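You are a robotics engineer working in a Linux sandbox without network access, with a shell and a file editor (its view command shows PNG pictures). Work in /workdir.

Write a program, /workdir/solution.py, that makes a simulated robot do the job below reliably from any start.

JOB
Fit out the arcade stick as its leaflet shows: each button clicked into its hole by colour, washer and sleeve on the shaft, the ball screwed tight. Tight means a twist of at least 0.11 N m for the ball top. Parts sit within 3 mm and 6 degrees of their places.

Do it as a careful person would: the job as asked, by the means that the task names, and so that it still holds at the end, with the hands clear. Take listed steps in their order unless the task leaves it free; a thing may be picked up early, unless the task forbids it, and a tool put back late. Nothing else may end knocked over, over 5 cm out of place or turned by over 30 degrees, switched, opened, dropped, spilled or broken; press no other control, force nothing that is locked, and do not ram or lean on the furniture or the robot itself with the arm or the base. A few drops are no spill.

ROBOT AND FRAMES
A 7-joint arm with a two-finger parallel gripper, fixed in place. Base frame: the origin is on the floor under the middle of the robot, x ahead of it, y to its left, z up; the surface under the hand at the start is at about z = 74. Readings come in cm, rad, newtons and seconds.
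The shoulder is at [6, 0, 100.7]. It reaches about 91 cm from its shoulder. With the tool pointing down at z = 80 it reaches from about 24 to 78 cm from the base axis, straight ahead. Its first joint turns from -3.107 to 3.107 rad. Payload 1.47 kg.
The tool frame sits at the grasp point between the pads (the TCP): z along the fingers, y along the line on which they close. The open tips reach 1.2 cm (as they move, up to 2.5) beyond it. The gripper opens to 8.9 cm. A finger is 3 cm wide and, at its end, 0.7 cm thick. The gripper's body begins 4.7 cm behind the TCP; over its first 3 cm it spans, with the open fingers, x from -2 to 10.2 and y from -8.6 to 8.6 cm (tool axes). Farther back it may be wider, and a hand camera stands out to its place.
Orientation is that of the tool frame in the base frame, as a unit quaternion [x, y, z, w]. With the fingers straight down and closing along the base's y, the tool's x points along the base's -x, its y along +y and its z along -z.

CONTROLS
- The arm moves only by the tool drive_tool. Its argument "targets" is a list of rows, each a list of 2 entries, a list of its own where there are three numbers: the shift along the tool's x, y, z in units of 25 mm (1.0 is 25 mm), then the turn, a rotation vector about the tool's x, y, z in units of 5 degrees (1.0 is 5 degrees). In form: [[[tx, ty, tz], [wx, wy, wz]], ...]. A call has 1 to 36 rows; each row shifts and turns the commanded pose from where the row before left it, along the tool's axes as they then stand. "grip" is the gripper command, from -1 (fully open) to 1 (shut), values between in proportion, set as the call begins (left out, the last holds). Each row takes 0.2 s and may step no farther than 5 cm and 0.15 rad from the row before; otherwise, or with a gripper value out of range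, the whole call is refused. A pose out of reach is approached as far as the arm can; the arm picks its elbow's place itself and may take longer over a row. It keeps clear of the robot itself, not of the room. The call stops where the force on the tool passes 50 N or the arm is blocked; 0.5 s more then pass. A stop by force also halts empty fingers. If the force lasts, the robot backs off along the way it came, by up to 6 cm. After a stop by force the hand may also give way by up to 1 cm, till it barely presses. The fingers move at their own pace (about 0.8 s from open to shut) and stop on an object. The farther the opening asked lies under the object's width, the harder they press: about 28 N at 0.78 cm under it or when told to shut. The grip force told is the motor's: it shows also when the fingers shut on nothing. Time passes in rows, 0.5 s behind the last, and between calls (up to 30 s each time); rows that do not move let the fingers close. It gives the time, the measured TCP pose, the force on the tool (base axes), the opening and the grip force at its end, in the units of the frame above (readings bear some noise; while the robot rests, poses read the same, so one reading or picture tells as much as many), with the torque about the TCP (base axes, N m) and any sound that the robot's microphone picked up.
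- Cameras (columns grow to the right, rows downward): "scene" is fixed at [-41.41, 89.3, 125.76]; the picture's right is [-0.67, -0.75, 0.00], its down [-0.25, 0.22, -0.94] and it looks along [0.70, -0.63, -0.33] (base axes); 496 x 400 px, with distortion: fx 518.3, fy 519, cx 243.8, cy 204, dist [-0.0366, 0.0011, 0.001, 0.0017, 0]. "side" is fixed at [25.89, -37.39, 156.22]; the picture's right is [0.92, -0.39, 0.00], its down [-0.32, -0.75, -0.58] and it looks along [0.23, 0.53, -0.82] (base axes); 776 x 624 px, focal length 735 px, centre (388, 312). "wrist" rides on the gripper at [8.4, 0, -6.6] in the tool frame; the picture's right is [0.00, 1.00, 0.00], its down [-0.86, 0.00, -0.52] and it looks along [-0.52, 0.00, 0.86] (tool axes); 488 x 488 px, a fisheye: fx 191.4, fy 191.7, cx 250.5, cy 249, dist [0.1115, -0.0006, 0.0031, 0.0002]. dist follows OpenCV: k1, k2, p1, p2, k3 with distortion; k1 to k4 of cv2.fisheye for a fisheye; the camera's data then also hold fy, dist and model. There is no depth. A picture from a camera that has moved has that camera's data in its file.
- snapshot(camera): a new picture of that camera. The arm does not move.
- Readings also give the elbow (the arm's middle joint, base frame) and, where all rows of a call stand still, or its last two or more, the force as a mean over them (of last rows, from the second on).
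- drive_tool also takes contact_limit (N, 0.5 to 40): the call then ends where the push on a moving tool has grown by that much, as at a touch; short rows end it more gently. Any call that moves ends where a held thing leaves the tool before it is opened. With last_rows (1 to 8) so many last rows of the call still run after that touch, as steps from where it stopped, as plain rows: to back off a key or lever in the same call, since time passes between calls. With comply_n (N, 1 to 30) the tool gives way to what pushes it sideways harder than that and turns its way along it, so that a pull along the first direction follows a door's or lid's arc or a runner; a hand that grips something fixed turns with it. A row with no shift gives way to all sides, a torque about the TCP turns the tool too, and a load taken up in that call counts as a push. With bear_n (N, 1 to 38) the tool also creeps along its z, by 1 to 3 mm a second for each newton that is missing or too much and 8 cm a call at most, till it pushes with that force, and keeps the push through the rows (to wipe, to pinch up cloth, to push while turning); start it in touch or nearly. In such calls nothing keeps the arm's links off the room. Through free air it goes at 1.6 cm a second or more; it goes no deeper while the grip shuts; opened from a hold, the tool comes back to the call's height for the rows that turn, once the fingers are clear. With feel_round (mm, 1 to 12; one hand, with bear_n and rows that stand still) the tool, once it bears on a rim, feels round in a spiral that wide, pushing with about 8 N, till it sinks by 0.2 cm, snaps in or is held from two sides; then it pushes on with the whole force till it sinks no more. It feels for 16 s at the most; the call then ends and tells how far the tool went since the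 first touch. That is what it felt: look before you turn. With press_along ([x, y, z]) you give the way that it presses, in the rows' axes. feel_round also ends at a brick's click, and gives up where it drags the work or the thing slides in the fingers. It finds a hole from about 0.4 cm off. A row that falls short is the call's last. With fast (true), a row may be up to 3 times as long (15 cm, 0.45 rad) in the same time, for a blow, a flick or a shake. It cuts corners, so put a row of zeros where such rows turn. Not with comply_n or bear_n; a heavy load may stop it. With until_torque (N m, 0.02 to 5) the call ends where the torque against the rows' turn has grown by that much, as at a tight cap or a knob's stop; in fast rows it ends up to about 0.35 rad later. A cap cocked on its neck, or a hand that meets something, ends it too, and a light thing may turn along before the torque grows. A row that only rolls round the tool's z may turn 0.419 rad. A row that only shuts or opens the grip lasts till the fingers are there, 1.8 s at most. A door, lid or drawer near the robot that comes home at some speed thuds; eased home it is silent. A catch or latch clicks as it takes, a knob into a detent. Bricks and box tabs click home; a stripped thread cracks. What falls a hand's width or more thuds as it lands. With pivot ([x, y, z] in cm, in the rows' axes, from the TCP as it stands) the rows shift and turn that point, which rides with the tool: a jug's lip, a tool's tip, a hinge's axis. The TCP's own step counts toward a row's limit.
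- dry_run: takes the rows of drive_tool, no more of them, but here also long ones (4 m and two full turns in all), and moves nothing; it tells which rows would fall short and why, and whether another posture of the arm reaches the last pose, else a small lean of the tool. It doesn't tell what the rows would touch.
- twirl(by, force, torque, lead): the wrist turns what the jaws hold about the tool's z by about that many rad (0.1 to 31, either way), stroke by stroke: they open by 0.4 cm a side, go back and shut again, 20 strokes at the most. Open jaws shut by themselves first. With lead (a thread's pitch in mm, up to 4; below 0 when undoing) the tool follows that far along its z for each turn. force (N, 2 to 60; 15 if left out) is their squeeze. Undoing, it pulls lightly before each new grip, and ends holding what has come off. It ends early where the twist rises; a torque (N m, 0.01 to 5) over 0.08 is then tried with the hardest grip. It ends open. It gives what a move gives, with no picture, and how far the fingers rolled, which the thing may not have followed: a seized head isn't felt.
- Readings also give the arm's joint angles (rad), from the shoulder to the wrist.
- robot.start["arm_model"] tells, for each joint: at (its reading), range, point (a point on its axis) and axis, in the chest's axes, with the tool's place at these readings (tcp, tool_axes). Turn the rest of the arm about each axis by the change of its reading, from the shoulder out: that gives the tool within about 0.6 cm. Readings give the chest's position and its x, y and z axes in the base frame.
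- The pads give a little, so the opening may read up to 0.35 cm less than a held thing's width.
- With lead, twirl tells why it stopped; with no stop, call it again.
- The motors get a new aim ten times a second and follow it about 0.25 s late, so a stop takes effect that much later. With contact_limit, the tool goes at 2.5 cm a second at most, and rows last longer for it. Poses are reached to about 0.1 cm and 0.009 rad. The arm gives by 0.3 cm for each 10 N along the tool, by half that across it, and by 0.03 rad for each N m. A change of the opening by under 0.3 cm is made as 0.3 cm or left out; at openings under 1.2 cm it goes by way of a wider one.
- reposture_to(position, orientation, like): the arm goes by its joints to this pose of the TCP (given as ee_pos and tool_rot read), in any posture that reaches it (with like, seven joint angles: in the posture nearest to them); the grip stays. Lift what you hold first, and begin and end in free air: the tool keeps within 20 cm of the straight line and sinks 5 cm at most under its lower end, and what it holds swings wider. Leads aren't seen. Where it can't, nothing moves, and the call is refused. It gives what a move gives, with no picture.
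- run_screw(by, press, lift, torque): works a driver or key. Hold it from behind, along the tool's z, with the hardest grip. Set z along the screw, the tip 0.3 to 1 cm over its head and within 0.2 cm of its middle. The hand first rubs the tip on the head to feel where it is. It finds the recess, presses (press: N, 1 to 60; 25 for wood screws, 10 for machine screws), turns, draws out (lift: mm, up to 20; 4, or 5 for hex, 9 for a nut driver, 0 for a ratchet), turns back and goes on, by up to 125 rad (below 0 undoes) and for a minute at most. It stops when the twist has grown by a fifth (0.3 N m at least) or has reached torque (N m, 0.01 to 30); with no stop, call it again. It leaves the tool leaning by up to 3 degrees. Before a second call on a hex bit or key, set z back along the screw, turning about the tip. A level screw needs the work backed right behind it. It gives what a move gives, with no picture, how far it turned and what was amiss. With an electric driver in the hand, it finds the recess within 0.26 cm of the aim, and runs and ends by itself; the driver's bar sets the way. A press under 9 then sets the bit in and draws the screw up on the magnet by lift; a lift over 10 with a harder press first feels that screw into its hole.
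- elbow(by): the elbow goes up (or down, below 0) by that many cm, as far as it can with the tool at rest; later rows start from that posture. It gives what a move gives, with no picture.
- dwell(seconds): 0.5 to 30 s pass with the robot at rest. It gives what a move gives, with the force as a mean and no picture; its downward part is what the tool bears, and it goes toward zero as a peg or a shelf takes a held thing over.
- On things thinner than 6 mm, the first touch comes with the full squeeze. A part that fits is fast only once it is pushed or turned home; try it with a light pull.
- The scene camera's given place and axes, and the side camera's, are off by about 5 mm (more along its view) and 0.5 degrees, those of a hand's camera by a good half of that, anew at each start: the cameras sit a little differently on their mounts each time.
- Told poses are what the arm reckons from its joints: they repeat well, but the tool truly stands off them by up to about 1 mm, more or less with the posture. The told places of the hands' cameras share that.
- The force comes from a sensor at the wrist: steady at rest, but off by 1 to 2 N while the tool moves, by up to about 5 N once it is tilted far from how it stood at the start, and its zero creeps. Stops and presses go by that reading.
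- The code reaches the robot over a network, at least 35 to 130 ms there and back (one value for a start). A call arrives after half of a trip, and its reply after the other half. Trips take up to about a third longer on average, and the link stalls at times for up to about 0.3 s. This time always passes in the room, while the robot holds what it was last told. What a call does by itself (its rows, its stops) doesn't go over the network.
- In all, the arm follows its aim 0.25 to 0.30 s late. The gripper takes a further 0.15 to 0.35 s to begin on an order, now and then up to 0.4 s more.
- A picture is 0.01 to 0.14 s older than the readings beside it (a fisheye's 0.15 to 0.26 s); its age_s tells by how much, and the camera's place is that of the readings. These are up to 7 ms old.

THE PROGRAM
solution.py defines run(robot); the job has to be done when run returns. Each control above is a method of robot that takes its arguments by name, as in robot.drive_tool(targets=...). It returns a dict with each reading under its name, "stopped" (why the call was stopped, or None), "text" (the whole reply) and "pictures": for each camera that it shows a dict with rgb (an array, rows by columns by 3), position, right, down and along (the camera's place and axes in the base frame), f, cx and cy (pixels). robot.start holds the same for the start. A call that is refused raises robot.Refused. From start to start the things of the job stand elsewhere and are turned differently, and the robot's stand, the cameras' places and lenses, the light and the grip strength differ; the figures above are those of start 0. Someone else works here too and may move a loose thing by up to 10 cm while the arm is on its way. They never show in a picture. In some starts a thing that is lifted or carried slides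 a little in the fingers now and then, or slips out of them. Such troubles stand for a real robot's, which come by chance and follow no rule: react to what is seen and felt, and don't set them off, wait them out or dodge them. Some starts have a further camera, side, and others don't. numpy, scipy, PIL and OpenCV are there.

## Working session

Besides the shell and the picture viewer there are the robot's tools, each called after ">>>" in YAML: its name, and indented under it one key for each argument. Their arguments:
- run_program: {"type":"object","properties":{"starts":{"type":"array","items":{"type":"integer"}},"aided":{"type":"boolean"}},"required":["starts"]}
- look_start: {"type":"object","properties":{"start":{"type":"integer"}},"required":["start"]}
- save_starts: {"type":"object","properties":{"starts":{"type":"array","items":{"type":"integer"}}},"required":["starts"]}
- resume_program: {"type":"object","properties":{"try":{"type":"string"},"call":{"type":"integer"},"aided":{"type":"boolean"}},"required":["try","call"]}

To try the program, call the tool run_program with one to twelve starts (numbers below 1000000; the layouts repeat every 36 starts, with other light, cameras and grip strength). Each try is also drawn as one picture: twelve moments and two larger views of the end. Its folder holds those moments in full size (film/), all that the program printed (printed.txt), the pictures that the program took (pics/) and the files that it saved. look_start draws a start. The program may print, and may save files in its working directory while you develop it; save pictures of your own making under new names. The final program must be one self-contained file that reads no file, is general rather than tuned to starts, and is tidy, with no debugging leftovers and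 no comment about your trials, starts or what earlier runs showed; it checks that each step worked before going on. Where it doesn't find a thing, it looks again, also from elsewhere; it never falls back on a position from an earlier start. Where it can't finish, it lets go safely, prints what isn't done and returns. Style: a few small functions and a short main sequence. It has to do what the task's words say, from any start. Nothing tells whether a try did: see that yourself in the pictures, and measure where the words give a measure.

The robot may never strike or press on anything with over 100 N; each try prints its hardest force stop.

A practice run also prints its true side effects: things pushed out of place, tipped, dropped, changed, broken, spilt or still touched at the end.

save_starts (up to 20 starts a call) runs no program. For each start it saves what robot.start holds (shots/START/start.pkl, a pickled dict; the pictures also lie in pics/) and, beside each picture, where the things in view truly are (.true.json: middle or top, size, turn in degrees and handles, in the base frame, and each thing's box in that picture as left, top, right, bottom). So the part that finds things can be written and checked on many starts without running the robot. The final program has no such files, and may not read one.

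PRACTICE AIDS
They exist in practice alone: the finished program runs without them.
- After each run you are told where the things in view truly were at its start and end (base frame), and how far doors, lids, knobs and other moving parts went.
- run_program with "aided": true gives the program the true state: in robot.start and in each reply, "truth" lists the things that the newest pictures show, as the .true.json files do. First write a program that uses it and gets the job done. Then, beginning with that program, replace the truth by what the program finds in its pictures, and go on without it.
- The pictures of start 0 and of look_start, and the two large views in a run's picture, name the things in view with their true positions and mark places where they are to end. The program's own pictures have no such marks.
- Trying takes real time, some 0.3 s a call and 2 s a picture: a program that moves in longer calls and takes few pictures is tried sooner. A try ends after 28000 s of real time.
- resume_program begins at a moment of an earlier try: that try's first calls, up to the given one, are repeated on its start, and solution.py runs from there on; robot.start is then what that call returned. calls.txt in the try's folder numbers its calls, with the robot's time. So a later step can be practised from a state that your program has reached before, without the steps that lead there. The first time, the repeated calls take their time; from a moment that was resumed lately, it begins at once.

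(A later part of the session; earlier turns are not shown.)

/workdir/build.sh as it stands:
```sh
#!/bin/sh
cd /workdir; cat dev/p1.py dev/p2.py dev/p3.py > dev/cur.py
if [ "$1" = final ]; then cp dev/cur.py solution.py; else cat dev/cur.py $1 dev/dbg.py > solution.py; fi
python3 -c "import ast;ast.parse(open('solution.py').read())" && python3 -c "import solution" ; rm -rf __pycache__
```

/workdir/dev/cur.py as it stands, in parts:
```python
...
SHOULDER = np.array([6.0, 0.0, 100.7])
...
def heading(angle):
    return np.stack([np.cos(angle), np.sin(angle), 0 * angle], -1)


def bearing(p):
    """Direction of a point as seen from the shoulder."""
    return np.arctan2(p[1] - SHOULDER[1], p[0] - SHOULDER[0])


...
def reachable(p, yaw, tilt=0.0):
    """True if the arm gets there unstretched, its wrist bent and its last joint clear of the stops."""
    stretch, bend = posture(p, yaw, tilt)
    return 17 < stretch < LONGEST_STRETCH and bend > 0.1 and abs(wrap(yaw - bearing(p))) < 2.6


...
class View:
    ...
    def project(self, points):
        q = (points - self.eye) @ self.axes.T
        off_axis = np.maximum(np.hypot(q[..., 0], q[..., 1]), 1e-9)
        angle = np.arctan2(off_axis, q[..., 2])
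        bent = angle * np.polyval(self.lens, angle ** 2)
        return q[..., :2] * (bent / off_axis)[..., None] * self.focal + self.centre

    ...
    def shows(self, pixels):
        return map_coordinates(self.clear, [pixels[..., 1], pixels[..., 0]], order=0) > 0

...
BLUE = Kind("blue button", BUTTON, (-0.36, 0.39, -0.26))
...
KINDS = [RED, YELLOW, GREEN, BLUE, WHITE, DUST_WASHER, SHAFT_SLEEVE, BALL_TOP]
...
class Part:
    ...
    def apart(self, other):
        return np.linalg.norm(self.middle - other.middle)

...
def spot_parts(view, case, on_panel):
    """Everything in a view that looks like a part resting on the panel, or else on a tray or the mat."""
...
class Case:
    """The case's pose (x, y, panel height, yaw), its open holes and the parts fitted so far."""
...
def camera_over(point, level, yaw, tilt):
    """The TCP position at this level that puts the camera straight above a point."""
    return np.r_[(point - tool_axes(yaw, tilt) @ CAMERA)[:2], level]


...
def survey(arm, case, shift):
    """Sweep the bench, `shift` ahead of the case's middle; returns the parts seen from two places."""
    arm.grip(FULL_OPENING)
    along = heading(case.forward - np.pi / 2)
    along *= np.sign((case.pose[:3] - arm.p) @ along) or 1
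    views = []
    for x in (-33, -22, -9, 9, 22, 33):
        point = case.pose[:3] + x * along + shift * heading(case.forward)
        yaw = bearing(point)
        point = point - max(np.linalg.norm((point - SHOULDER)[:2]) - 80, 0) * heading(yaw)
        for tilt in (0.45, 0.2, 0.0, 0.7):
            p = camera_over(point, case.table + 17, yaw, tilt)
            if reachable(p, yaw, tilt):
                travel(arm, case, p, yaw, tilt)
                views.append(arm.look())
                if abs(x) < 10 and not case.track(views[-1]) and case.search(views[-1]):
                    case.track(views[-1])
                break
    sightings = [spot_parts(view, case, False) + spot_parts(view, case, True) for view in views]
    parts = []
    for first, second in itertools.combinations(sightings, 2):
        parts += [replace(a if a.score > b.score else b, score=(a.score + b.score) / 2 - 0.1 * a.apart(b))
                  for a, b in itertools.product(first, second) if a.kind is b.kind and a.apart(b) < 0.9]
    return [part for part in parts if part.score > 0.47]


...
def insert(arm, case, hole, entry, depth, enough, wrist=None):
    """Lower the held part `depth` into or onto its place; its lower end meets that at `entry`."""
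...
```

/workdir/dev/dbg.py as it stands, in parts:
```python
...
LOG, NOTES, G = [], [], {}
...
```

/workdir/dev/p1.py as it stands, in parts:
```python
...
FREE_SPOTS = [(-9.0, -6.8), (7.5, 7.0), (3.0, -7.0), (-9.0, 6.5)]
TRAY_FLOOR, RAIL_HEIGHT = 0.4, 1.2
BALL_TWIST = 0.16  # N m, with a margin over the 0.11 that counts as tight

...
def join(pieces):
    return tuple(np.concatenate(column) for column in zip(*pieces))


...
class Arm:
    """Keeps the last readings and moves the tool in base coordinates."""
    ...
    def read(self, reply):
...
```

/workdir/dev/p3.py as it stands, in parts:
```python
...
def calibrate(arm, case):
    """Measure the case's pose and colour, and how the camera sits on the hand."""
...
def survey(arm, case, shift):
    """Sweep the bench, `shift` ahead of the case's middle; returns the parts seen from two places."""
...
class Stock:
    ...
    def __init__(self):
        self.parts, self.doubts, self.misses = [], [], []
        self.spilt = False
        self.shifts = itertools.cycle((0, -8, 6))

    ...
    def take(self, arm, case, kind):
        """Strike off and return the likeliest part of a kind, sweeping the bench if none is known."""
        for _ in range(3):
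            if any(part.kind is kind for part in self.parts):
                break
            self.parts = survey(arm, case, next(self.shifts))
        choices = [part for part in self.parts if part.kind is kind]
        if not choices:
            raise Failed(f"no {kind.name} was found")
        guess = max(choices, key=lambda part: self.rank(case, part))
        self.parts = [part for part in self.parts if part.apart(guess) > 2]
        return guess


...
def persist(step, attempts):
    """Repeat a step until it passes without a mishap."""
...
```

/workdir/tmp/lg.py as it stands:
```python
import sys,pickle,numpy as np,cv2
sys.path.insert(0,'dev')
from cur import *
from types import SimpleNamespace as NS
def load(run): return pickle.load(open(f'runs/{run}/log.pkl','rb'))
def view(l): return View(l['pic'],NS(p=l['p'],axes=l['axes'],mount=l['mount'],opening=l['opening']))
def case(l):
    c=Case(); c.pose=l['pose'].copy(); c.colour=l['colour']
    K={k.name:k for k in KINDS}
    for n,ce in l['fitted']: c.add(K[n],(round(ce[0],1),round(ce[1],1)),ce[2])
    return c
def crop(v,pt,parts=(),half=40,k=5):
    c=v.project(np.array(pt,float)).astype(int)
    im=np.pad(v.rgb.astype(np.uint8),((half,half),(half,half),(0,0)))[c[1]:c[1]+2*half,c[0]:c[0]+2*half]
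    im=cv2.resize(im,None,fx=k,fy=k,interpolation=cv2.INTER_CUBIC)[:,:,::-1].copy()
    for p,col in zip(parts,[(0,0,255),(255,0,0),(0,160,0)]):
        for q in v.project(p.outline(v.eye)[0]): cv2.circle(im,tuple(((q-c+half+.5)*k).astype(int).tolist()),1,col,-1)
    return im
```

View /workdir/tmp/o.png

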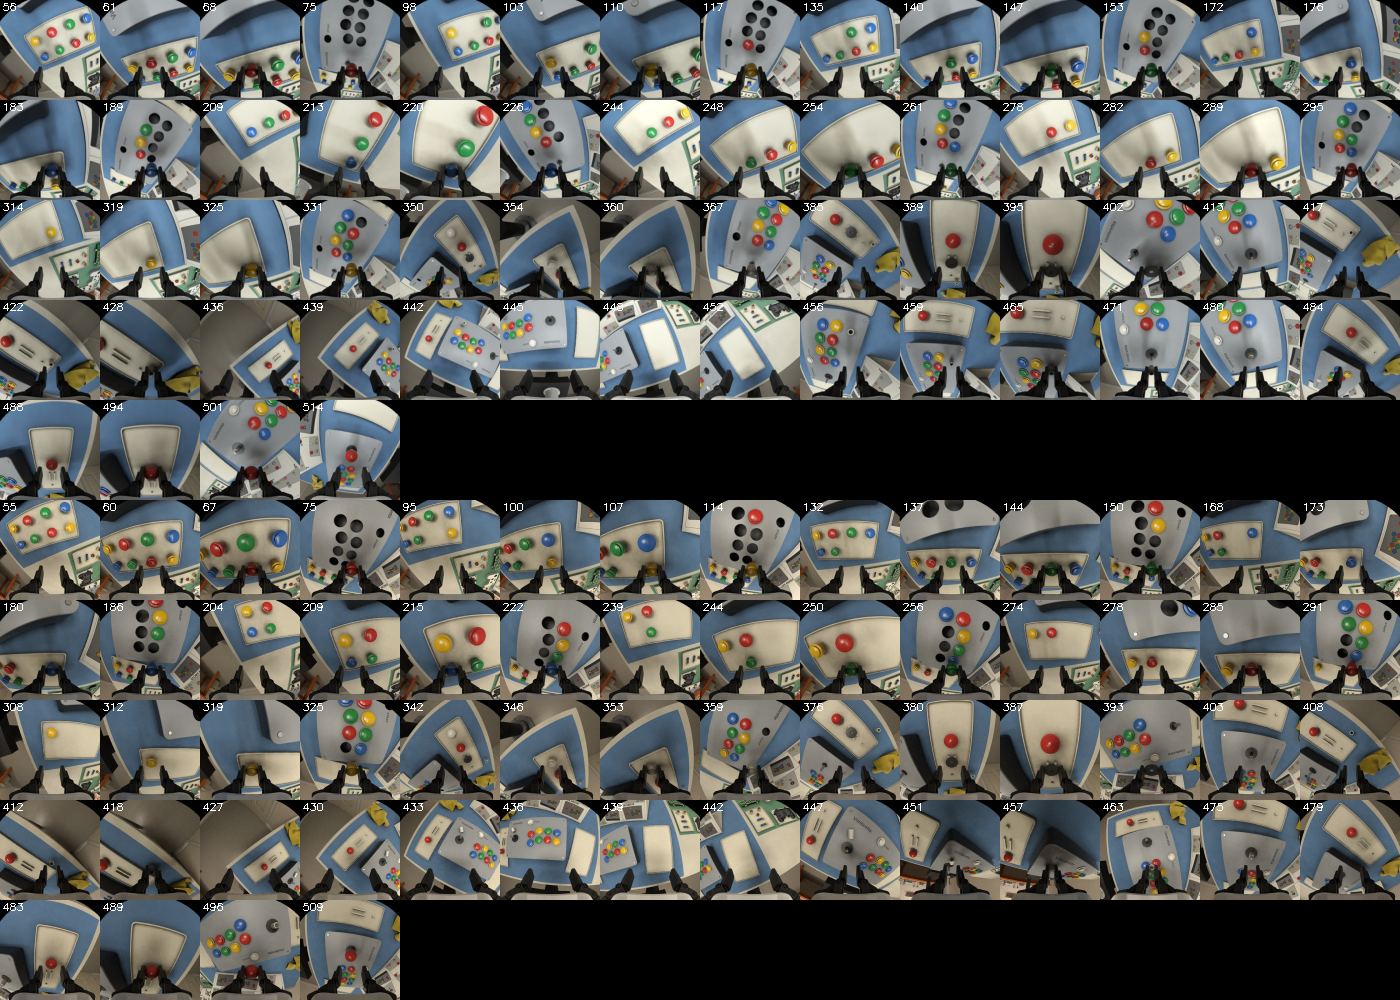

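View /workdir/tmp/o2.png

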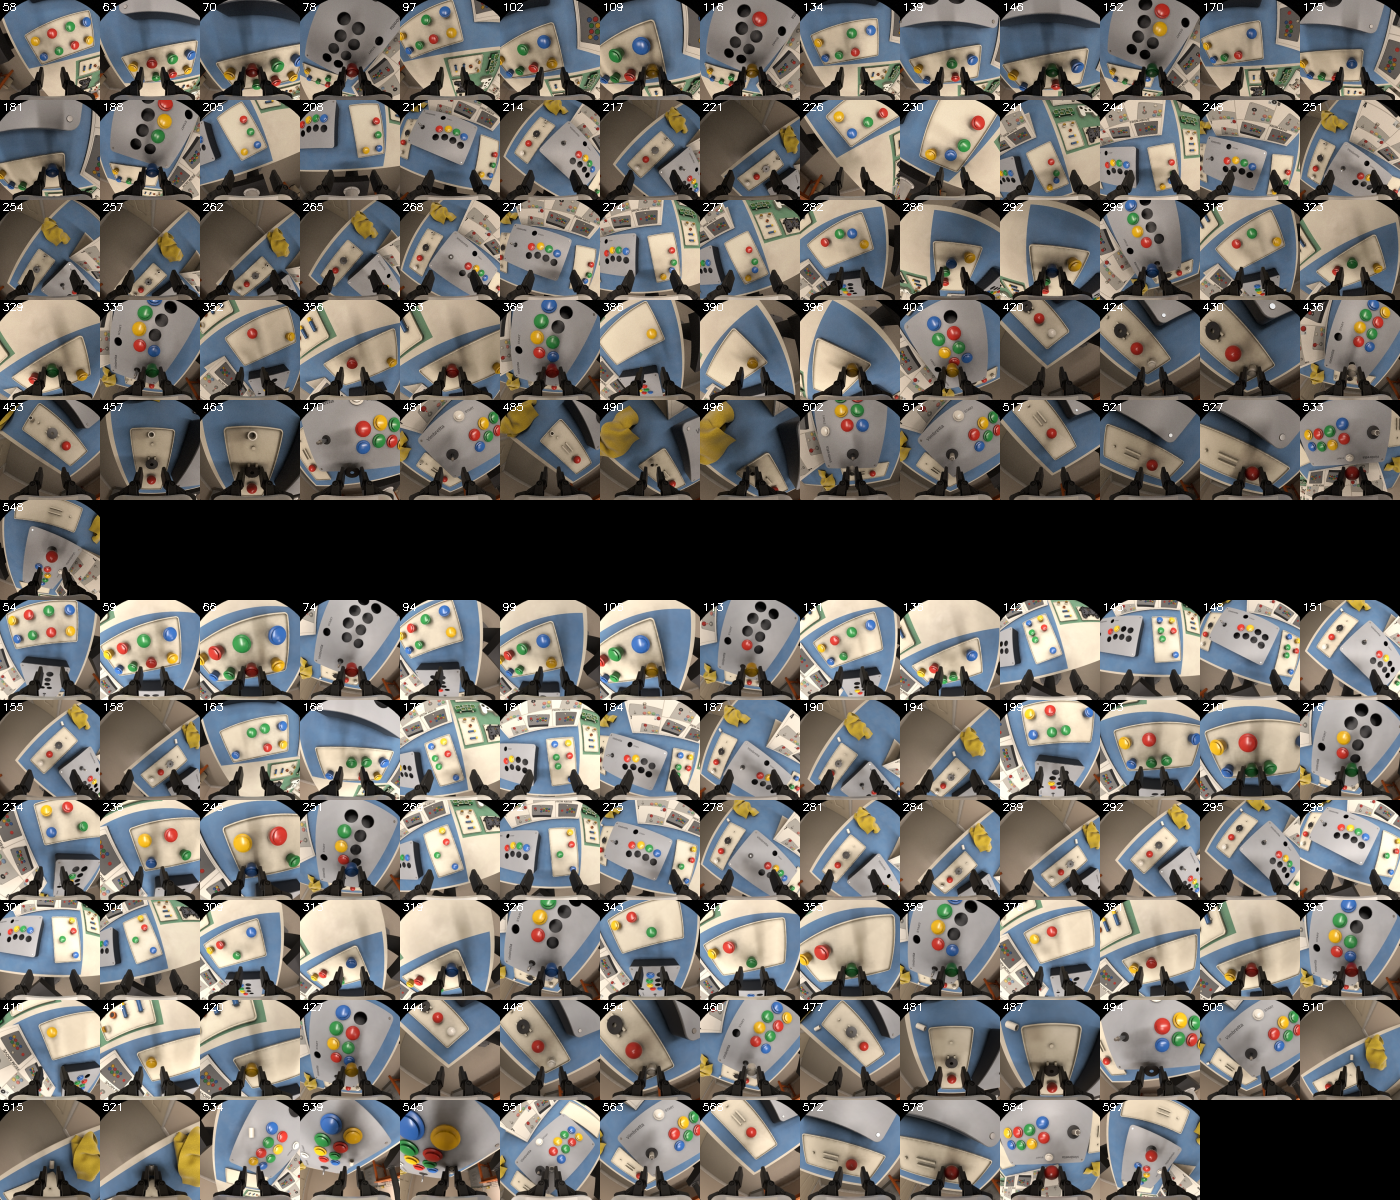

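```bash
cd /workdir && python3 - <<'E'
import cv2,numpy as np,json
f=lambda r,n: cv2.imread(f'runs/{r}/pics/{n:03d}_wrist.png')[:400]
a=np.hstack([f('033_start72',n) for n in (208,226,230)])
for n in (205,208,211,226,230): print(n,json.load(open(f'runs/033_start72/pics/{n:03d}_wrist.json'))['position'])
cv2.imwrite('tmp/o.png',a)
E
```

```text
205 [39.36, -13.39, 99.45]
208 [40.85, -2.36, 99.47]
211 [42.1, 10.56, 100.95]
226 [37.99, -15.4, 94.26]
230 [44.99, -10.65, 88.9]
```

View /workdir/tmp/o.png

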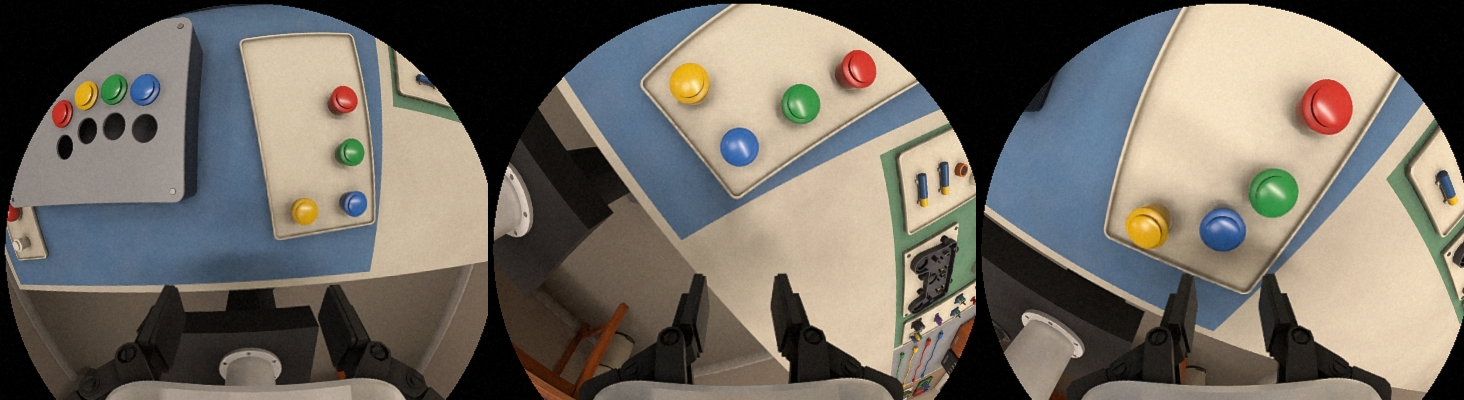

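```bash
cd /workdir && python3 - <<'E'
def sub(f,a,b):
    s=open(f).read(); assert s.count(a)==1,(f,a,s.count(a)); open(f,'w').write(s.replace(a,b))
sub('dev/p1.py',"TRAY_FLOOR, RAIL_HEIGHT = 0.4, 1.2\n","SWEEP_LINES = (0, -8, 6, -14)  # how far beyond the case's middle the bench is searched, in turn\nTRAY_FLOOR, RAIL_HEIGHT = 0.4, 1.2\n")
sub('dev/p3.py',"itertools.cycle((0, -8, 6))","itertools.cycle(SWEEP_LINES)")
sub('dev/p3.py',"""        for _ in range(3):
            if any(part.kind is kind""","""        for _ in SWEEP_LINES:
            if any(part.kind is kind""")
E
cat > dev/e11.py <<'E'

def run(robot):
    arm, case = Arm(robot), Case()
    persist(lambda: calibrate(arm, case), 3)
    for shift in (6, -14, 0, -8):
        n = len(LOG)
        parts = sorted(survey(arm, case, shift), key=lambda p: -p.score)
        best = []
        for p in parts:
            if all(p.apart(q) > 2 or q.kind is not p.kind for q in best): best.append(p)
        print(shift, len(LOG) - n, 'views', ' '.join(f"{k.name[:3]}:" + ','.join(f'{p.score*100:.0f}' for p in best if p.kind is k)[:5] for k in KINDS), 'j', np.round(arm.joints, 1)[[2, 3, 5]])
E
./build.sh dev/e11.py
```

```text
(no output)
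```

>>> run_program:
  starts: [9,23,4,32]
  aided: true

```text
start 9: the program ran to its end; ended at 132 s after 99 calls; force stops 0; side effects: none; picture: runs/034_start9/film.png
truly, at the start (base frame, cm): arcade stick case middle [43.8, 10.9, 78.7], turned -86.0 degrees; dust washer middle [44.2, 37.0, 75.3], turned -90.0 degrees; shaft sleeve middle [52.5, 36.8, 75.6], turned -111.0 degrees; red arcade button middle [43.9, -18.6, 75.8], turned -86.0 degrees; yellow arcade button middle [30.6, -12.7, 75.8], turned -86.0 degrees; green arcade button middle [37.5, -19.0, 75.8], turned -86.0 degrees; blue arcade button middle [49.8, -11.4, 75.8], turned -86.0 degrees; blue arcade button middle [31.1, -19.5, 75.8], turned -86.0 degrees; green arcade button middle [43.4, -11.8, 75.8], turned -86.0 degrees; red arcade button middle [37.0, -12.2, 75.8], turned -86.0 degrees; yellow arcade button middle [50.3, -18.1, 75.8], turned -86.0 degrees; small white button middle [31.4, 37.0, 75.8], turned -90.0 degrees; ball top middle [37.6, 37.0, 76.0], turned -90.0 degrees; button tray middle [40.4, -15.4, 74.5], turned -86.0 degrees; leaflet middle [69.4, -3.5, 87.3], turned -91.0 degrees
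truly, at the end (base frame, cm): arcade stick case middle [43.8, 10.9, 78.7], turned -86.0 degrees; dust washer middle [44.2, 37.0, 75.3], turned -90.0 degrees; shaft sleeve middle [52.5, 36.8, 75.6], turned -111.0 degrees; red arcade button middle [43.9, -18.6, 75.8], turned -86.0 degrees; yellow arcade button middle [30.6, -12.7, 75.8], turned -86.0 degrees; green arcade button middle [37.5, -19.0, 75.8], turned -86.0 degrees; blue arcade button middle [49.8, -11.4, 75.8], turned -86.0 degrees; blue arcade button middle [31.1, -19.5, 75.8], turned -86.0 degrees; green arcade button middle [43.4, -11.8, 75.8], turned -86.0 degrees; red arcade button middle [37.0, -12.2, 75.8], turned -86.0 degrees; yellow arcade button middle [50.3, -18.1, 75.8], turned -86.0 degrees; small white button middle [31.4, 37.0, 75.8], turned -90.0 degrees; ball top middle [37.6, 37.0, 76.0], turned -90.0 degrees; lever tray middle [41.0, 37.0, 74.6], turned -90.0 degrees; duster middle [65.5, 40.8, 76.1], its own corners [[62.3, 37.1, 74.1], [69.0, 31.8, 74.1], [60.4, 35.6, 74.1], [72.3, 44.4, 74.1]], 18% lying open
6 6 views red:93,89 yel:93,56 gre:92 blu:94 whi:75,62 dus:87 sha:96 bal:89,88 j [-0.4  2.6  0.3]
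-14 6 views red:94,90 yel:94 gre:94,80 blu:96 whi:73 dus:87 sha:53,51 bal:97,87 j [0.3 2.7 0.3]
0 6 views red:95,91 yel:93,85 gre:94,86 blu:94 whi:73,57 dus:91 sha:92,60 bal:97,90 j [-0.2  2.8  0.3]
-8 6 views red:96,93 yel:92,91 gre:94,93 blu:93,91 whi:76 dus:88 sha:93,52 bal:96,89 j [0.4 2.6 0.3]

start 23: the program ran to its end; ended at 159 s after 111 calls; force stops 0; side effects: none; picture: runs/034_start23/film.png
truly, at the start (base frame, cm): arcade stick case middle [43.8, 17.9, 78.7], turned -103.0 degrees; dust washer middle [44.2, 42.0, 75.3], turned -90.0 degrees; shaft sleeve middle [48.1, 46.1, 75.6], turned 109.0 degrees; red arcade button middle [45.1, -13.4, 75.8], turned -83.0 degrees; yellow arcade button middle [31.5, -8.2, 75.8], turned -83.0 degrees; green arcade button middle [38.7, -14.2, 75.8], turned -83.0 degrees; blue arcade button middle [50.6, -5.9, 75.8], turned -83.0 degrees; blue arcade button middle [32.4, -15.0, 75.8], turned -83.0 degrees; green arcade button middle [44.2, -6.7, 75.8], turned -83.0 degrees; red arcade button middle [37.9, -7.5, 75.8], turned -83.0 degrees; yellow arcade button middle [51.4, -12.6, 75.8], turned -83.0 degrees; small white button middle [31.4, 42.0, 75.8], turned -90.0 degrees; ball top middle [37.6, 42.0, 76.0], turned -90.0 degrees; button tray middle [41.5, -10.4, 74.5], turned -83.0 degrees; leaflet middle [71.0, 9.5, 87.3], turned -83.0 degrees
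truly, at the end (base frame, cm): arcade stick case middle [37.0, 19.2, 78.7], turned -101.0 degrees; dust washer middle [44.2, 42.0, 75.3], turned -90.0 degrees; shaft sleeve middle [48.1, 46.1, 75.6], turned 109.0 degrees; red arcade button middle [45.1, -13.4, 75.8], turned -83.0 degrees; yellow arcade button middle [31.5, -8.2, 75.8], turned -83.0 degrees; green arcade button middle [38.7, -14.2, 75.8], turned -83.0 degrees; blue arcade button middle [50.6, -5.9, 75.8], turned -83.0 degrees; blue arcade button middle [32.4, -15.0, 75.8], turned -83.0 degrees; green arcade button middle [44.2, -6.7, 75.8], turned -83.0 degrees; red arcade button middle [37.9, -7.5, 75.8], turned -83.0 degrees; yellow arcade button middle [51.4, -12.6, 75.8], turned -83.0 degrees; small white button middle [31.4, 42.0, 75.8], turned -90.0 degrees; ball top middle [37.6, 42.0, 76.0], turned -90.0 degrees; lever tray middle [41.0, 42.0, 74.6], turned -90.0 degrees; duster middle [65.5, 45.8, 76.1], its own corners [[62.3, 42.1, 74.1], [69.0, 36.8, 74.1], [60.4, 40.6, 74.1], [72.3, 49.4, 74.1]], 18% lying open
Trying again: the pictures of the case disagree.
6 6 views red:97,92 yel:90,90 gre:93,93 blu:94,93 whi:79 dus:87,48 sha:90,55 bal:95,89 j [-2.8  2.9  0.9]
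-14 3 views red:85 yel: gre: blu: whi:83 dus:79 sha:92,47 bal:92 j [0.4 2.3 0.3]
0 6 views red:95,91 yel:96 gre:93,90 blu:96 whi:74 dus:90 sha:90,56 bal:96,90 j [-0.2  3.   1.3]
-8 4 views red:90 yel: gre: blu: whi:77 dus:90 sha:94,47 bal:96 j [0.4 2.2 0.3]

start 4: the program ran to its end; ended at 135 s after 99 calls; force stops 0; side effects: none; picture: runs/034_start4/film.png
truly, at the start (base frame, cm): arcade stick case middle [24.9, 50.1, 78.7], turned -52.0 degrees; dust washer middle [8.6, 68.0, 75.3], turned -45.0 degrees; shaft sleeve middle [10.8, 80.7, 74.6], turned -165.0 degrees; red arcade button middle [49.3, 29.6, 75.8], turned -39.0 degrees; yellow arcade button middle [35.9, 24.0, 75.8], turned -39.0 degrees; green arcade button middle [45.2, 24.6, 75.8], turned -39.0 degrees; blue arcade button middle [48.1, 38.8, 75.8], turned -39.0 degrees; blue arcade button middle [41.2, 19.7, 75.8], turned -39.0 degrees; green arcade button middle [44.0, 33.9, 75.8], turned -39.0 degrees; red arcade button middle [40.0, 28.9, 75.8], turned -39.0 degrees; yellow arcade button middle [53.3, 34.5, 75.8], turned -39.0 degrees; small white button middle [-0.4, 59.0, 75.8], turned -45.0 degrees; ball top middle [4.0, 63.4, 76.0], turned -45.0 degrees; lever tray middle [6.4, 65.8, 74.6], turned -45.0 degrees
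truly, at the end (base frame, cm): arcade stick case middle [24.9, 50.1, 78.7], turned -52.0 degrees; dust washer middle [8.6, 68.0, 75.3], turned -45.0 degrees; shaft sleeve middle [10.8, 80.7, 74.6], turned -165.0 degrees; red arcade button middle [49.3, 29.6, 75.8], turned -39.0 degrees; yellow arcade button middle [35.9, 24.0, 75.8], turned -39.0 degrees; green arcade button middle [45.2, 24.6, 75.8], turned -39.0 degrees; blue arcade button middle [48.1, 38.8, 75.8], turned -39.0 degrees; blue arcade button middle [41.2, 19.7, 75.8], turned -39.0 degrees; green arcade button middle [44.0, 33.9, 75.8], turned -39.0 degrees; red arcade button middle [40.0, 28.9, 75.8], turned -39.0 degrees; yellow arcade button middle [53.3, 34.5, 75.8], turned -39.0 degrees; small white button middle [-0.4, 59.0, 75.8], turned -45.0 degrees; ball top middle [4.0, 63.4, 76.0], turned -45.0 degrees; lever tray middle [6.4, 65.8, 74.6], turned -45.0 degrees; duster middle [21.1, 85.7, 76.1], its own corners [[21.4, 80.9, 74.1], [29.8, 81.9, 74.1], [21.1, 78.5, 74.1], [23.3, 93.1, 74.1]], 18% lying open
6 6 views red:96,95 yel:91,87 gre:96,78 blu:93 whi:56,52 dus:79 sha:81,70 bal:87,85 j [-0.3  2.6  0.3]
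-14 6 views red:92,86 yel:91 gre:90,65 blu:94 whi:73,51 dus:92 sha:79 bal:96,85 j [0.1 1.9 0.4]
0 6 views red:97,93 yel:93,87 gre:94,92 blu:92,65 whi:76,58 dus:92 sha:79,47 bal:96,88 j [-0.3  2.8  0.3]
-8 6 views red:92,91 yel:93,83 gre:91,89 blu:93,88 whi:69,53 dus:90 sha:78 bal:96,81 j [0.  1.8 0.5]

start 32: the program ran to its end; ended at 137 s after 99 calls; force stops 0; side effects: none; picture: runs/034_start32/film.png
truly, at the start (base frame, cm): arcade stick case middle [30.1, 54.6, 78.7], turned -35.0 degrees; dust washer middle [12.2, 71.6, 75.3], turned -45.0 degrees; shaft sleeve middle [13.4, 78.8, 75.6], turned 76.0 degrees; red arcade button middle [51.9, 32.3, 75.8], turned -40.0 degrees; yellow arcade button middle [38.4, 26.9, 75.8], turned -40.0 degrees; green arcade button middle [47.8, 27.4, 75.8], turned -40.0 degrees; blue arcade button middle [50.9, 41.5, 75.8], turned -40.0 degrees; blue arcade button middle [43.6, 22.5, 75.8], turned -40.0 degrees; green arcade button middle [46.7, 36.7, 75.8], turned -40.0 degrees; red arcade button middle [42.6, 31.8, 75.8], turned -40.0 degrees; yellow arcade button middle [56.1, 37.1, 75.8], turned -40.0 degrees; small white button middle [3.1, 62.5, 75.8], turned -45.0 degrees; ball top middle [7.5, 66.9, 76.0], turned -45.0 degrees
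truly, at the end (base frame, cm): arcade stick case middle [30.1, 54.6, 78.7], turned -35.0 degrees; dust washer middle [12.2, 71.6, 75.3], turned -45.0 degrees; shaft sleeve middle [13.4, 78.8, 75.6], turned 76.0 degrees; red arcade button middle [51.9, 32.3, 75.8], turned -40.0 degrees; yellow arcade button middle [38.4, 26.9, 75.8], turned -40.0 degrees; green arcade button middle [47.8, 27.4, 75.8], turned -40.0 degrees; blue arcade button middle [50.9, 41.5, 75.8], turned -40.0 degrees; blue arcade button middle [43.6, 22.5, 75.8], turned -40.0 degrees; green arcade button middle [46.7, 36.7, 75.8], turned -40.0 degrees; red arcade button middle [42.6, 31.8, 75.8], turned -40.0 degrees; yellow arcade button middle [56.1, 37.1, 75.8], turned -40.0 degrees; small white button middle [3.1, 62.5, 75.8], turned -45.0 degrees; ball top middle [7.5, 66.9, 76.0], turned -45.0 degrees; lever tray middle [9.9, 69.3, 74.6], turned -45.0 degrees; duster middle [24.6, 89.3, 76.1], its own corners [[25.0, 84.4, 74.1], [33.3, 85.4, 74.1], [24.6, 82.1, 74.1], [26.8, 96.6, 74.1]], 18% lying open
6 6 views red:88,78 yel:93 gre:87,72 blu:94 whi:77,48 dus:89 sha:95,55 bal:97,75 j [-0.4  1.9  0.4]
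-14 6 views red:94,94 yel:89,88 gre:96,91 blu:95,90 whi:78 dus:91 sha:93,53 bal:96,84 j [-0.2  2.2  0.3]
0 6 views red:94,89 yel:93,70 gre:93 blu:96,73 whi:72 dus:92 sha:93,55 bal:98,88 j [-0.7  2.2  0.4]
-8 6 views red:96,95 yel:92,88 gre:95,94 blu:93,70 whi:77,47 dus:95 sha:94 bal:98,88 j [-0.2  2.   0.4]
```

```bash
cd /workdir && cat > tmp/t65.py <<'E'
import sys; sys.path.insert(0,'tmp')
from lg import *
ims=[]
for run,pt in (('034_start9',(31.1,-19.5,76.4)),('034_start4',(41.2,19.7,76.4))):
    L=[l for l in load(run) if 'survey' in l['tag']]
    pt=np.array(pt)
    for i,l in enumerate(L):
        v=view(l)
        if np.linalg.norm((v.eye-pt)[:2])>21: continue
        ps=[p for p in spot_parts(v,case(l),False) if p.kind is BLUE and np.linalg.norm((p.middle-pt)[:2])<2.5]
        yaw=np.arctan2(l['axes'][0,1],-l['axes'][1,1]); tilt=np.arctan2(l['axes'][:,2]@heading(yaw),-l['axes'][2,2])
        print(run[4:],i//6,i%6,'off',(pt-v.eye)[:2].round(),'tilt',round(tilt,2),'shown',v.shows(v.project(pt[None]))[0],[(round(p.score,2),round(p.lean,1),round(np.linalg.norm((p.centre-pt)[:2]),1)) for p in sorted(ps,key=lambda p:-p.score)[:2]])
        if i//6==1: ims.append(crop(v,pt,half=50,k=2))
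cv2.imwrite('tmp/o.png',np.hstack(ims))
E
python3 tmp/t65.py | sed 's/np.float..(\([-0-9.]*\))/\1/g'
```

```text
start9 0 5 off [-21.   2.] tilt 0.45 shown True [(0.86, 0.0, 0.2), (0.85, 3.1, 0.7)]
start9 1 0 off [-1.  3.] tilt 0.2 shown True [(0.98, 0.0, 0.1), (0.9, 3.1, 0.2)]
start9 1 1 off [-0. -8.] tilt 0.0 shown True [(0.96, 0.0, 0.0), (0.9, 3.1, 0.2)]
start9 1 2 off [  1. -21.] tilt 0.0 shown True [(0.57, 3.1, 0.6), (0.56, 0.0, 0.2)]
start9 2 4 off [-14.  -9.] tilt 0.45 shown False []
start9 2 5 off [-15.   2.] tilt 0.45 shown True [(0.86, 0.0, 0.2), (0.8, 3.1, 0.4)]
start9 3 0 off [-7.  3.] tilt 0.45 shown True [(0.95, 0.0, 0.1), (0.84, 3.1, 0.3)]
start9 3 1 off [-6. -8.] tilt 0.2 shown True [(0.93, 0.0, 0.2), (0.91, 3.1, 0.3)]
start4 0 4 off [ -1. -17.] tilt 0.45 shown False []
start4 0 5 off [-8. -8.] tilt 0.45 shown True [(0.9, 0.0, 0.1), (0.82, 3.1, 0.5)]
start4 1 0 off [8. 4.] tilt 0.2 shown True [(0.95, 0.0, 0.1), (0.86, 3.1, 0.2)]
start4 1 1 off [14. -5.] tilt 0.2 shown True [(0.94, 0.0, 0.1), (0.9, 3.1, 0.4)]
start4 2 4 off [  3. -13.] tilt 0.45 shown False [(0.43, 3.1, 0.4), (0.42, 0.0, 0.5)]
start4 2 5 off [-3. -4.] tilt 0.44 shown True [(0.97, 0.0, 0.0), (0.82, 3.1, 0.1)]
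start4 3 0 off [3. 0.] tilt 0.45 shown True [(0.97, 0.0, 0.1), (0.86, 3.1, 0.1)]
start4 3 1 off [10. -8.] tilt 0.46 shown True [(0.94, 0.0, 0.2), (0.87, 3.1, 0.4)]
```

View /workdir/tmp/o.png

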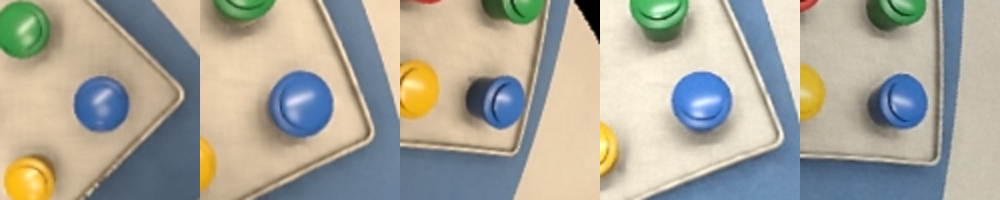

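```bash
cd /workdir && python3 - <<'E'
def sub(f,a,b):
    s=open(f).read(); assert s.count(a)==1,(f,a,s.count(a)); open(f,'w').write(s.replace(a,b))
sub('dev/p3.py',"""        yaw = bearing(point)
        point = point - max(np.linalg.norm((point - SHOULDER)[:2]) - 80, 0) * heading(yaw)
""","""        yaw = bearing(point)
        point = SHOULDER + np.clip(np.linalg.norm((point - SHOULDER)[:2]), 28, 80) * heading(yaw)
""")
E
./build.sh final; python3 - <<'E'
import sys; sys.path.insert(0,'/workdir/dev')
from cur import *
for r in (24,25,26,27,28,29,30,32,78,80):
    pt=SHOULDER+r*heading(0.); print(r,[t for t in (0.45,0.2,0.,0.7) if reachable(camera_over(pt,91,0.,t),0.,t)],end='; ')
E
cat > dev/e12.py <<'E'

def run(robot):
    arm, case = Arm(robot), Case()
    persist(lambda: calibrate(arm, case), 3)
    for shift in (-22, 0):
        n = len(LOG)
        parts = sorted(survey(arm, case, shift), key=lambda p: -p.score)
        best = []
        for p in parts:
            if all(p.apart(q) > 2 or q.kind is not p.kind for q in best): best.append(p)
        print(shift, len(LOG) - n, 'views', ' '.join(f"{k.name[:3]}:" + ','.join(f'{p.score*100:.0f}' for p in best if p.kind is k)[:5] for k in KINDS), 'j', np.round(arm.joints, 1)[[2, 3, 5]])
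E
./build.sh dev/e12.py
```

```text
24 []; 25 [0.0]; 26 [0.0]; 27 [0.0]; 28 [0.0]; 29 [0.0]; 30 [0.0]; 32 [0.2, 0.0]; 78 [0.45, 0.2, 0.0, 0.7]; 80 [0.45, 0.2, 0.7]; 
```

>>> run_program:
  starts: [9,23]
  aided: true

```text
start 9: the program ran to its end; ended at 77 s after 61 calls; force stops 0; side effects: none; picture: runs/035_start9/film.png
truly, at the start (base frame, cm): arcade stick case middle [43.8, 10.9, 78.7], turned -86.0 degrees; dust washer middle [44.2, 37.0, 75.3], turned -90.0 degrees; shaft sleeve middle [52.5, 36.8, 75.6], turned -111.0 degrees; red arcade button middle [43.9, -18.6, 75.8], turned -86.0 degrees; yellow arcade button middle [30.6, -12.7, 75.8], turned -86.0 degrees; green arcade button middle [37.5, -19.0, 75.8], turned -86.0 degrees; blue arcade button middle [49.8, -11.4, 75.8], turned -86.0 degrees; blue arcade button middle [31.1, -19.5, 75.8], turned -86.0 degrees; green arcade button middle [43.4, -11.8, 75.8], turned -86.0 degrees; red arcade button middle [37.0, -12.2, 75.8], turned -86.0 degrees; yellow arcade button middle [50.3, -18.1, 75.8], turned -86.0 degrees; small white button middle [31.4, 37.0, 75.8], turned -90.0 degrees; ball top middle [37.6, 37.0, 76.0], turned -90.0 degrees; button tray middle [40.4, -15.4, 74.5], turned -86.0 degrees; leaflet middle [69.4, -3.5, 87.3], turned -91.0 degrees
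truly, at the end (base frame, cm): arcade stick case middle [43.8, 10.9, 78.7], turned -86.0 degrees; dust washer middle [44.2, 37.0, 75.3], turned -90.0 degrees; shaft sleeve middle [52.5, 36.8, 75.6], turned -111.0 degrees; red arcade button middle [43.9, -18.6, 75.8], turned -86.0 degrees; yellow arcade button middle [30.6, -12.7, 75.8], turned -86.0 degrees; green arcade button middle [37.5, -19.0, 75.8], turned -86.0 degrees; blue arcade button middle [49.8, -11.4, 75.8], turned -86.0 degrees; blue arcade button middle [31.1, -19.5, 75.8], turned -86.0 degrees; green arcade button middle [43.4, -11.8, 75.8], turned -86.0 degrees; red arcade button middle [37.0, -12.2, 75.8], turned -86.0 degrees; yellow arcade button middle [50.3, -18.1, 75.8], turned -86.0 degrees; small white button middle [31.4, 37.0, 75.8], turned -90.0 degrees; ball top middle [37.6, 37.0, 76.0], turned -90.0 degrees; lever tray middle [41.0, 37.0, 74.6], turned -90.0 degrees; duster middle [65.5, 40.8, 76.1], its own corners [[62.3, 37.1, 74.1], [69.0, 31.8, 74.1], [60.4, 35.6, 74.1], [72.3, 44.4, 74.1]], 18% lying open
-22 6 views red:93,79 yel:93 gre:93,81 blu:95 whi:80 dus: sha:53,49 bal:88,85 j [-0.8  2.9  1.5]
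0 6 views red:97,93 yel:93,87 gre:94,88 blu:92 whi:80,58 dus:91 sha:93,53 bal:97,89 j [-1.6  2.4  0.3]

start 23: the program ran to its end; ended at 80 s after 61 calls; force stops 0; side effects: none; picture: runs/035_start23/film.png
truly, at the start (base frame, cm): arcade stick case middle [43.8, 17.9, 78.7], turned -103.0 degrees; dust washer middle [44.2, 42.0, 75.3], turned -90.0 degrees; shaft sleeve middle [48.1, 46.1, 75.6], turned 109.0 degrees; red arcade button middle [45.1, -13.4, 75.8], turned -83.0 degrees; yellow arcade button middle [31.5, -8.2, 75.8], turned -83.0 degrees; green arcade button middle [38.7, -14.2, 75.8], turned -83.0 degrees; blue arcade button middle [50.6, -5.9, 75.8], turned -83.0 degrees; blue arcade button middle [32.4, -15.0, 75.8], turned -83.0 degrees; green arcade button middle [44.2, -6.7, 75.8], turned -83.0 degrees; red arcade button middle [37.9, -7.5, 75.8], turned -83.0 degrees; yellow arcade button middle [51.4, -12.6, 75.8], turned -83.0 degrees; small white button middle [31.4, 42.0, 75.8], turned -90.0 degrees; ball top middle [37.6, 42.0, 76.0], turned -90.0 degrees; button tray middle [41.5, -10.4, 74.5], turned -83.0 degrees; leaflet middle [71.0, 9.5, 87.3], turned -83.0 degrees
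truly, at the end (base frame, cm): arcade stick case middle [43.8, 17.9, 78.7], turned -103.0 degrees; dust washer middle [44.2, 42.0, 75.3], turned -90.0 degrees; shaft sleeve middle [48.1, 46.1, 75.6], turned 109.0 degrees; red arcade button middle [45.1, -13.4, 75.8], turned -83.0 degrees; yellow arcade button middle [31.5, -8.2, 75.8], turned -83.0 degrees; green arcade button middle [38.7, -14.2, 75.8], turned -83.0 degrees; blue arcade button middle [50.6, -5.9, 75.8], turned -83.0 degrees; blue arcade button middle [32.4, -15.0, 75.8], turned -83.0 degrees; green arcade button middle [44.2, -6.7, 75.8], turned -83.0 degrees; red arcade button middle [37.9, -7.5, 75.8], turned -83.0 degrees; yellow arcade button middle [51.4, -12.6, 75.8], turned -83.0 degrees; small white button middle [31.4, 42.0, 75.8], turned -90.0 degrees; ball top middle [37.6, 42.0, 76.0], turned -90.0 degrees; lever tray middle [41.0, 42.0, 74.6], turned -90.0 degrees; duster middle [65.5, 45.8, 76.1], its own corners [[62.3, 42.1, 74.1], [69.0, 36.8, 74.1], [60.4, 40.6, 74.1], [72.3, 49.4, 74.1]], 18% lying open; leaflet middle [71.0, 9.5, 87.3], turned -83.0 degrees
-22 6 views red:91,86 yel:91 gre:91,88 blu:91 whi:83,49 dus:78 sha:88,71 bal:89 j [-0.4  2.9  1.3]
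0 6 views red:96,93 yel:92,91 gre:94,93 blu:93,92 whi:71,52 dus:83 sha:90,48 bal:90,89 j [-0.1  2.   0.4]
```

```bash
cd /workdir && ./build.sh final && cp solution.py tmp/final_v2.py && diff tmp/final_v1.py solution.py; grep -c -E "truth|pickle|open\(" solution.py; awk 'length>115' solution.py | wc -l
```

```text
35a36
> SWEEP_LINES = (0, -8, 6, -14)  # how far beyond the case's middle the bench is searched, in turn
799c800
<         point = point - max(np.linalg.norm((point - SHOULDER)[:2]) - 80, 0) * heading(yaw)
---
>         point = SHOULDER + np.clip(np.linalg.norm((point - SHOULDER)[:2]), 28, 80) * heading(yaw)
822c823
<         self.shifts = itertools.cycle((0, -8, 6))
---
>         self.shifts = itertools.cycle(SWEEP_LINES)
837c838
<         for _ in range(3):
---
>         for _ in SWEEP_LINES:
0
0
```

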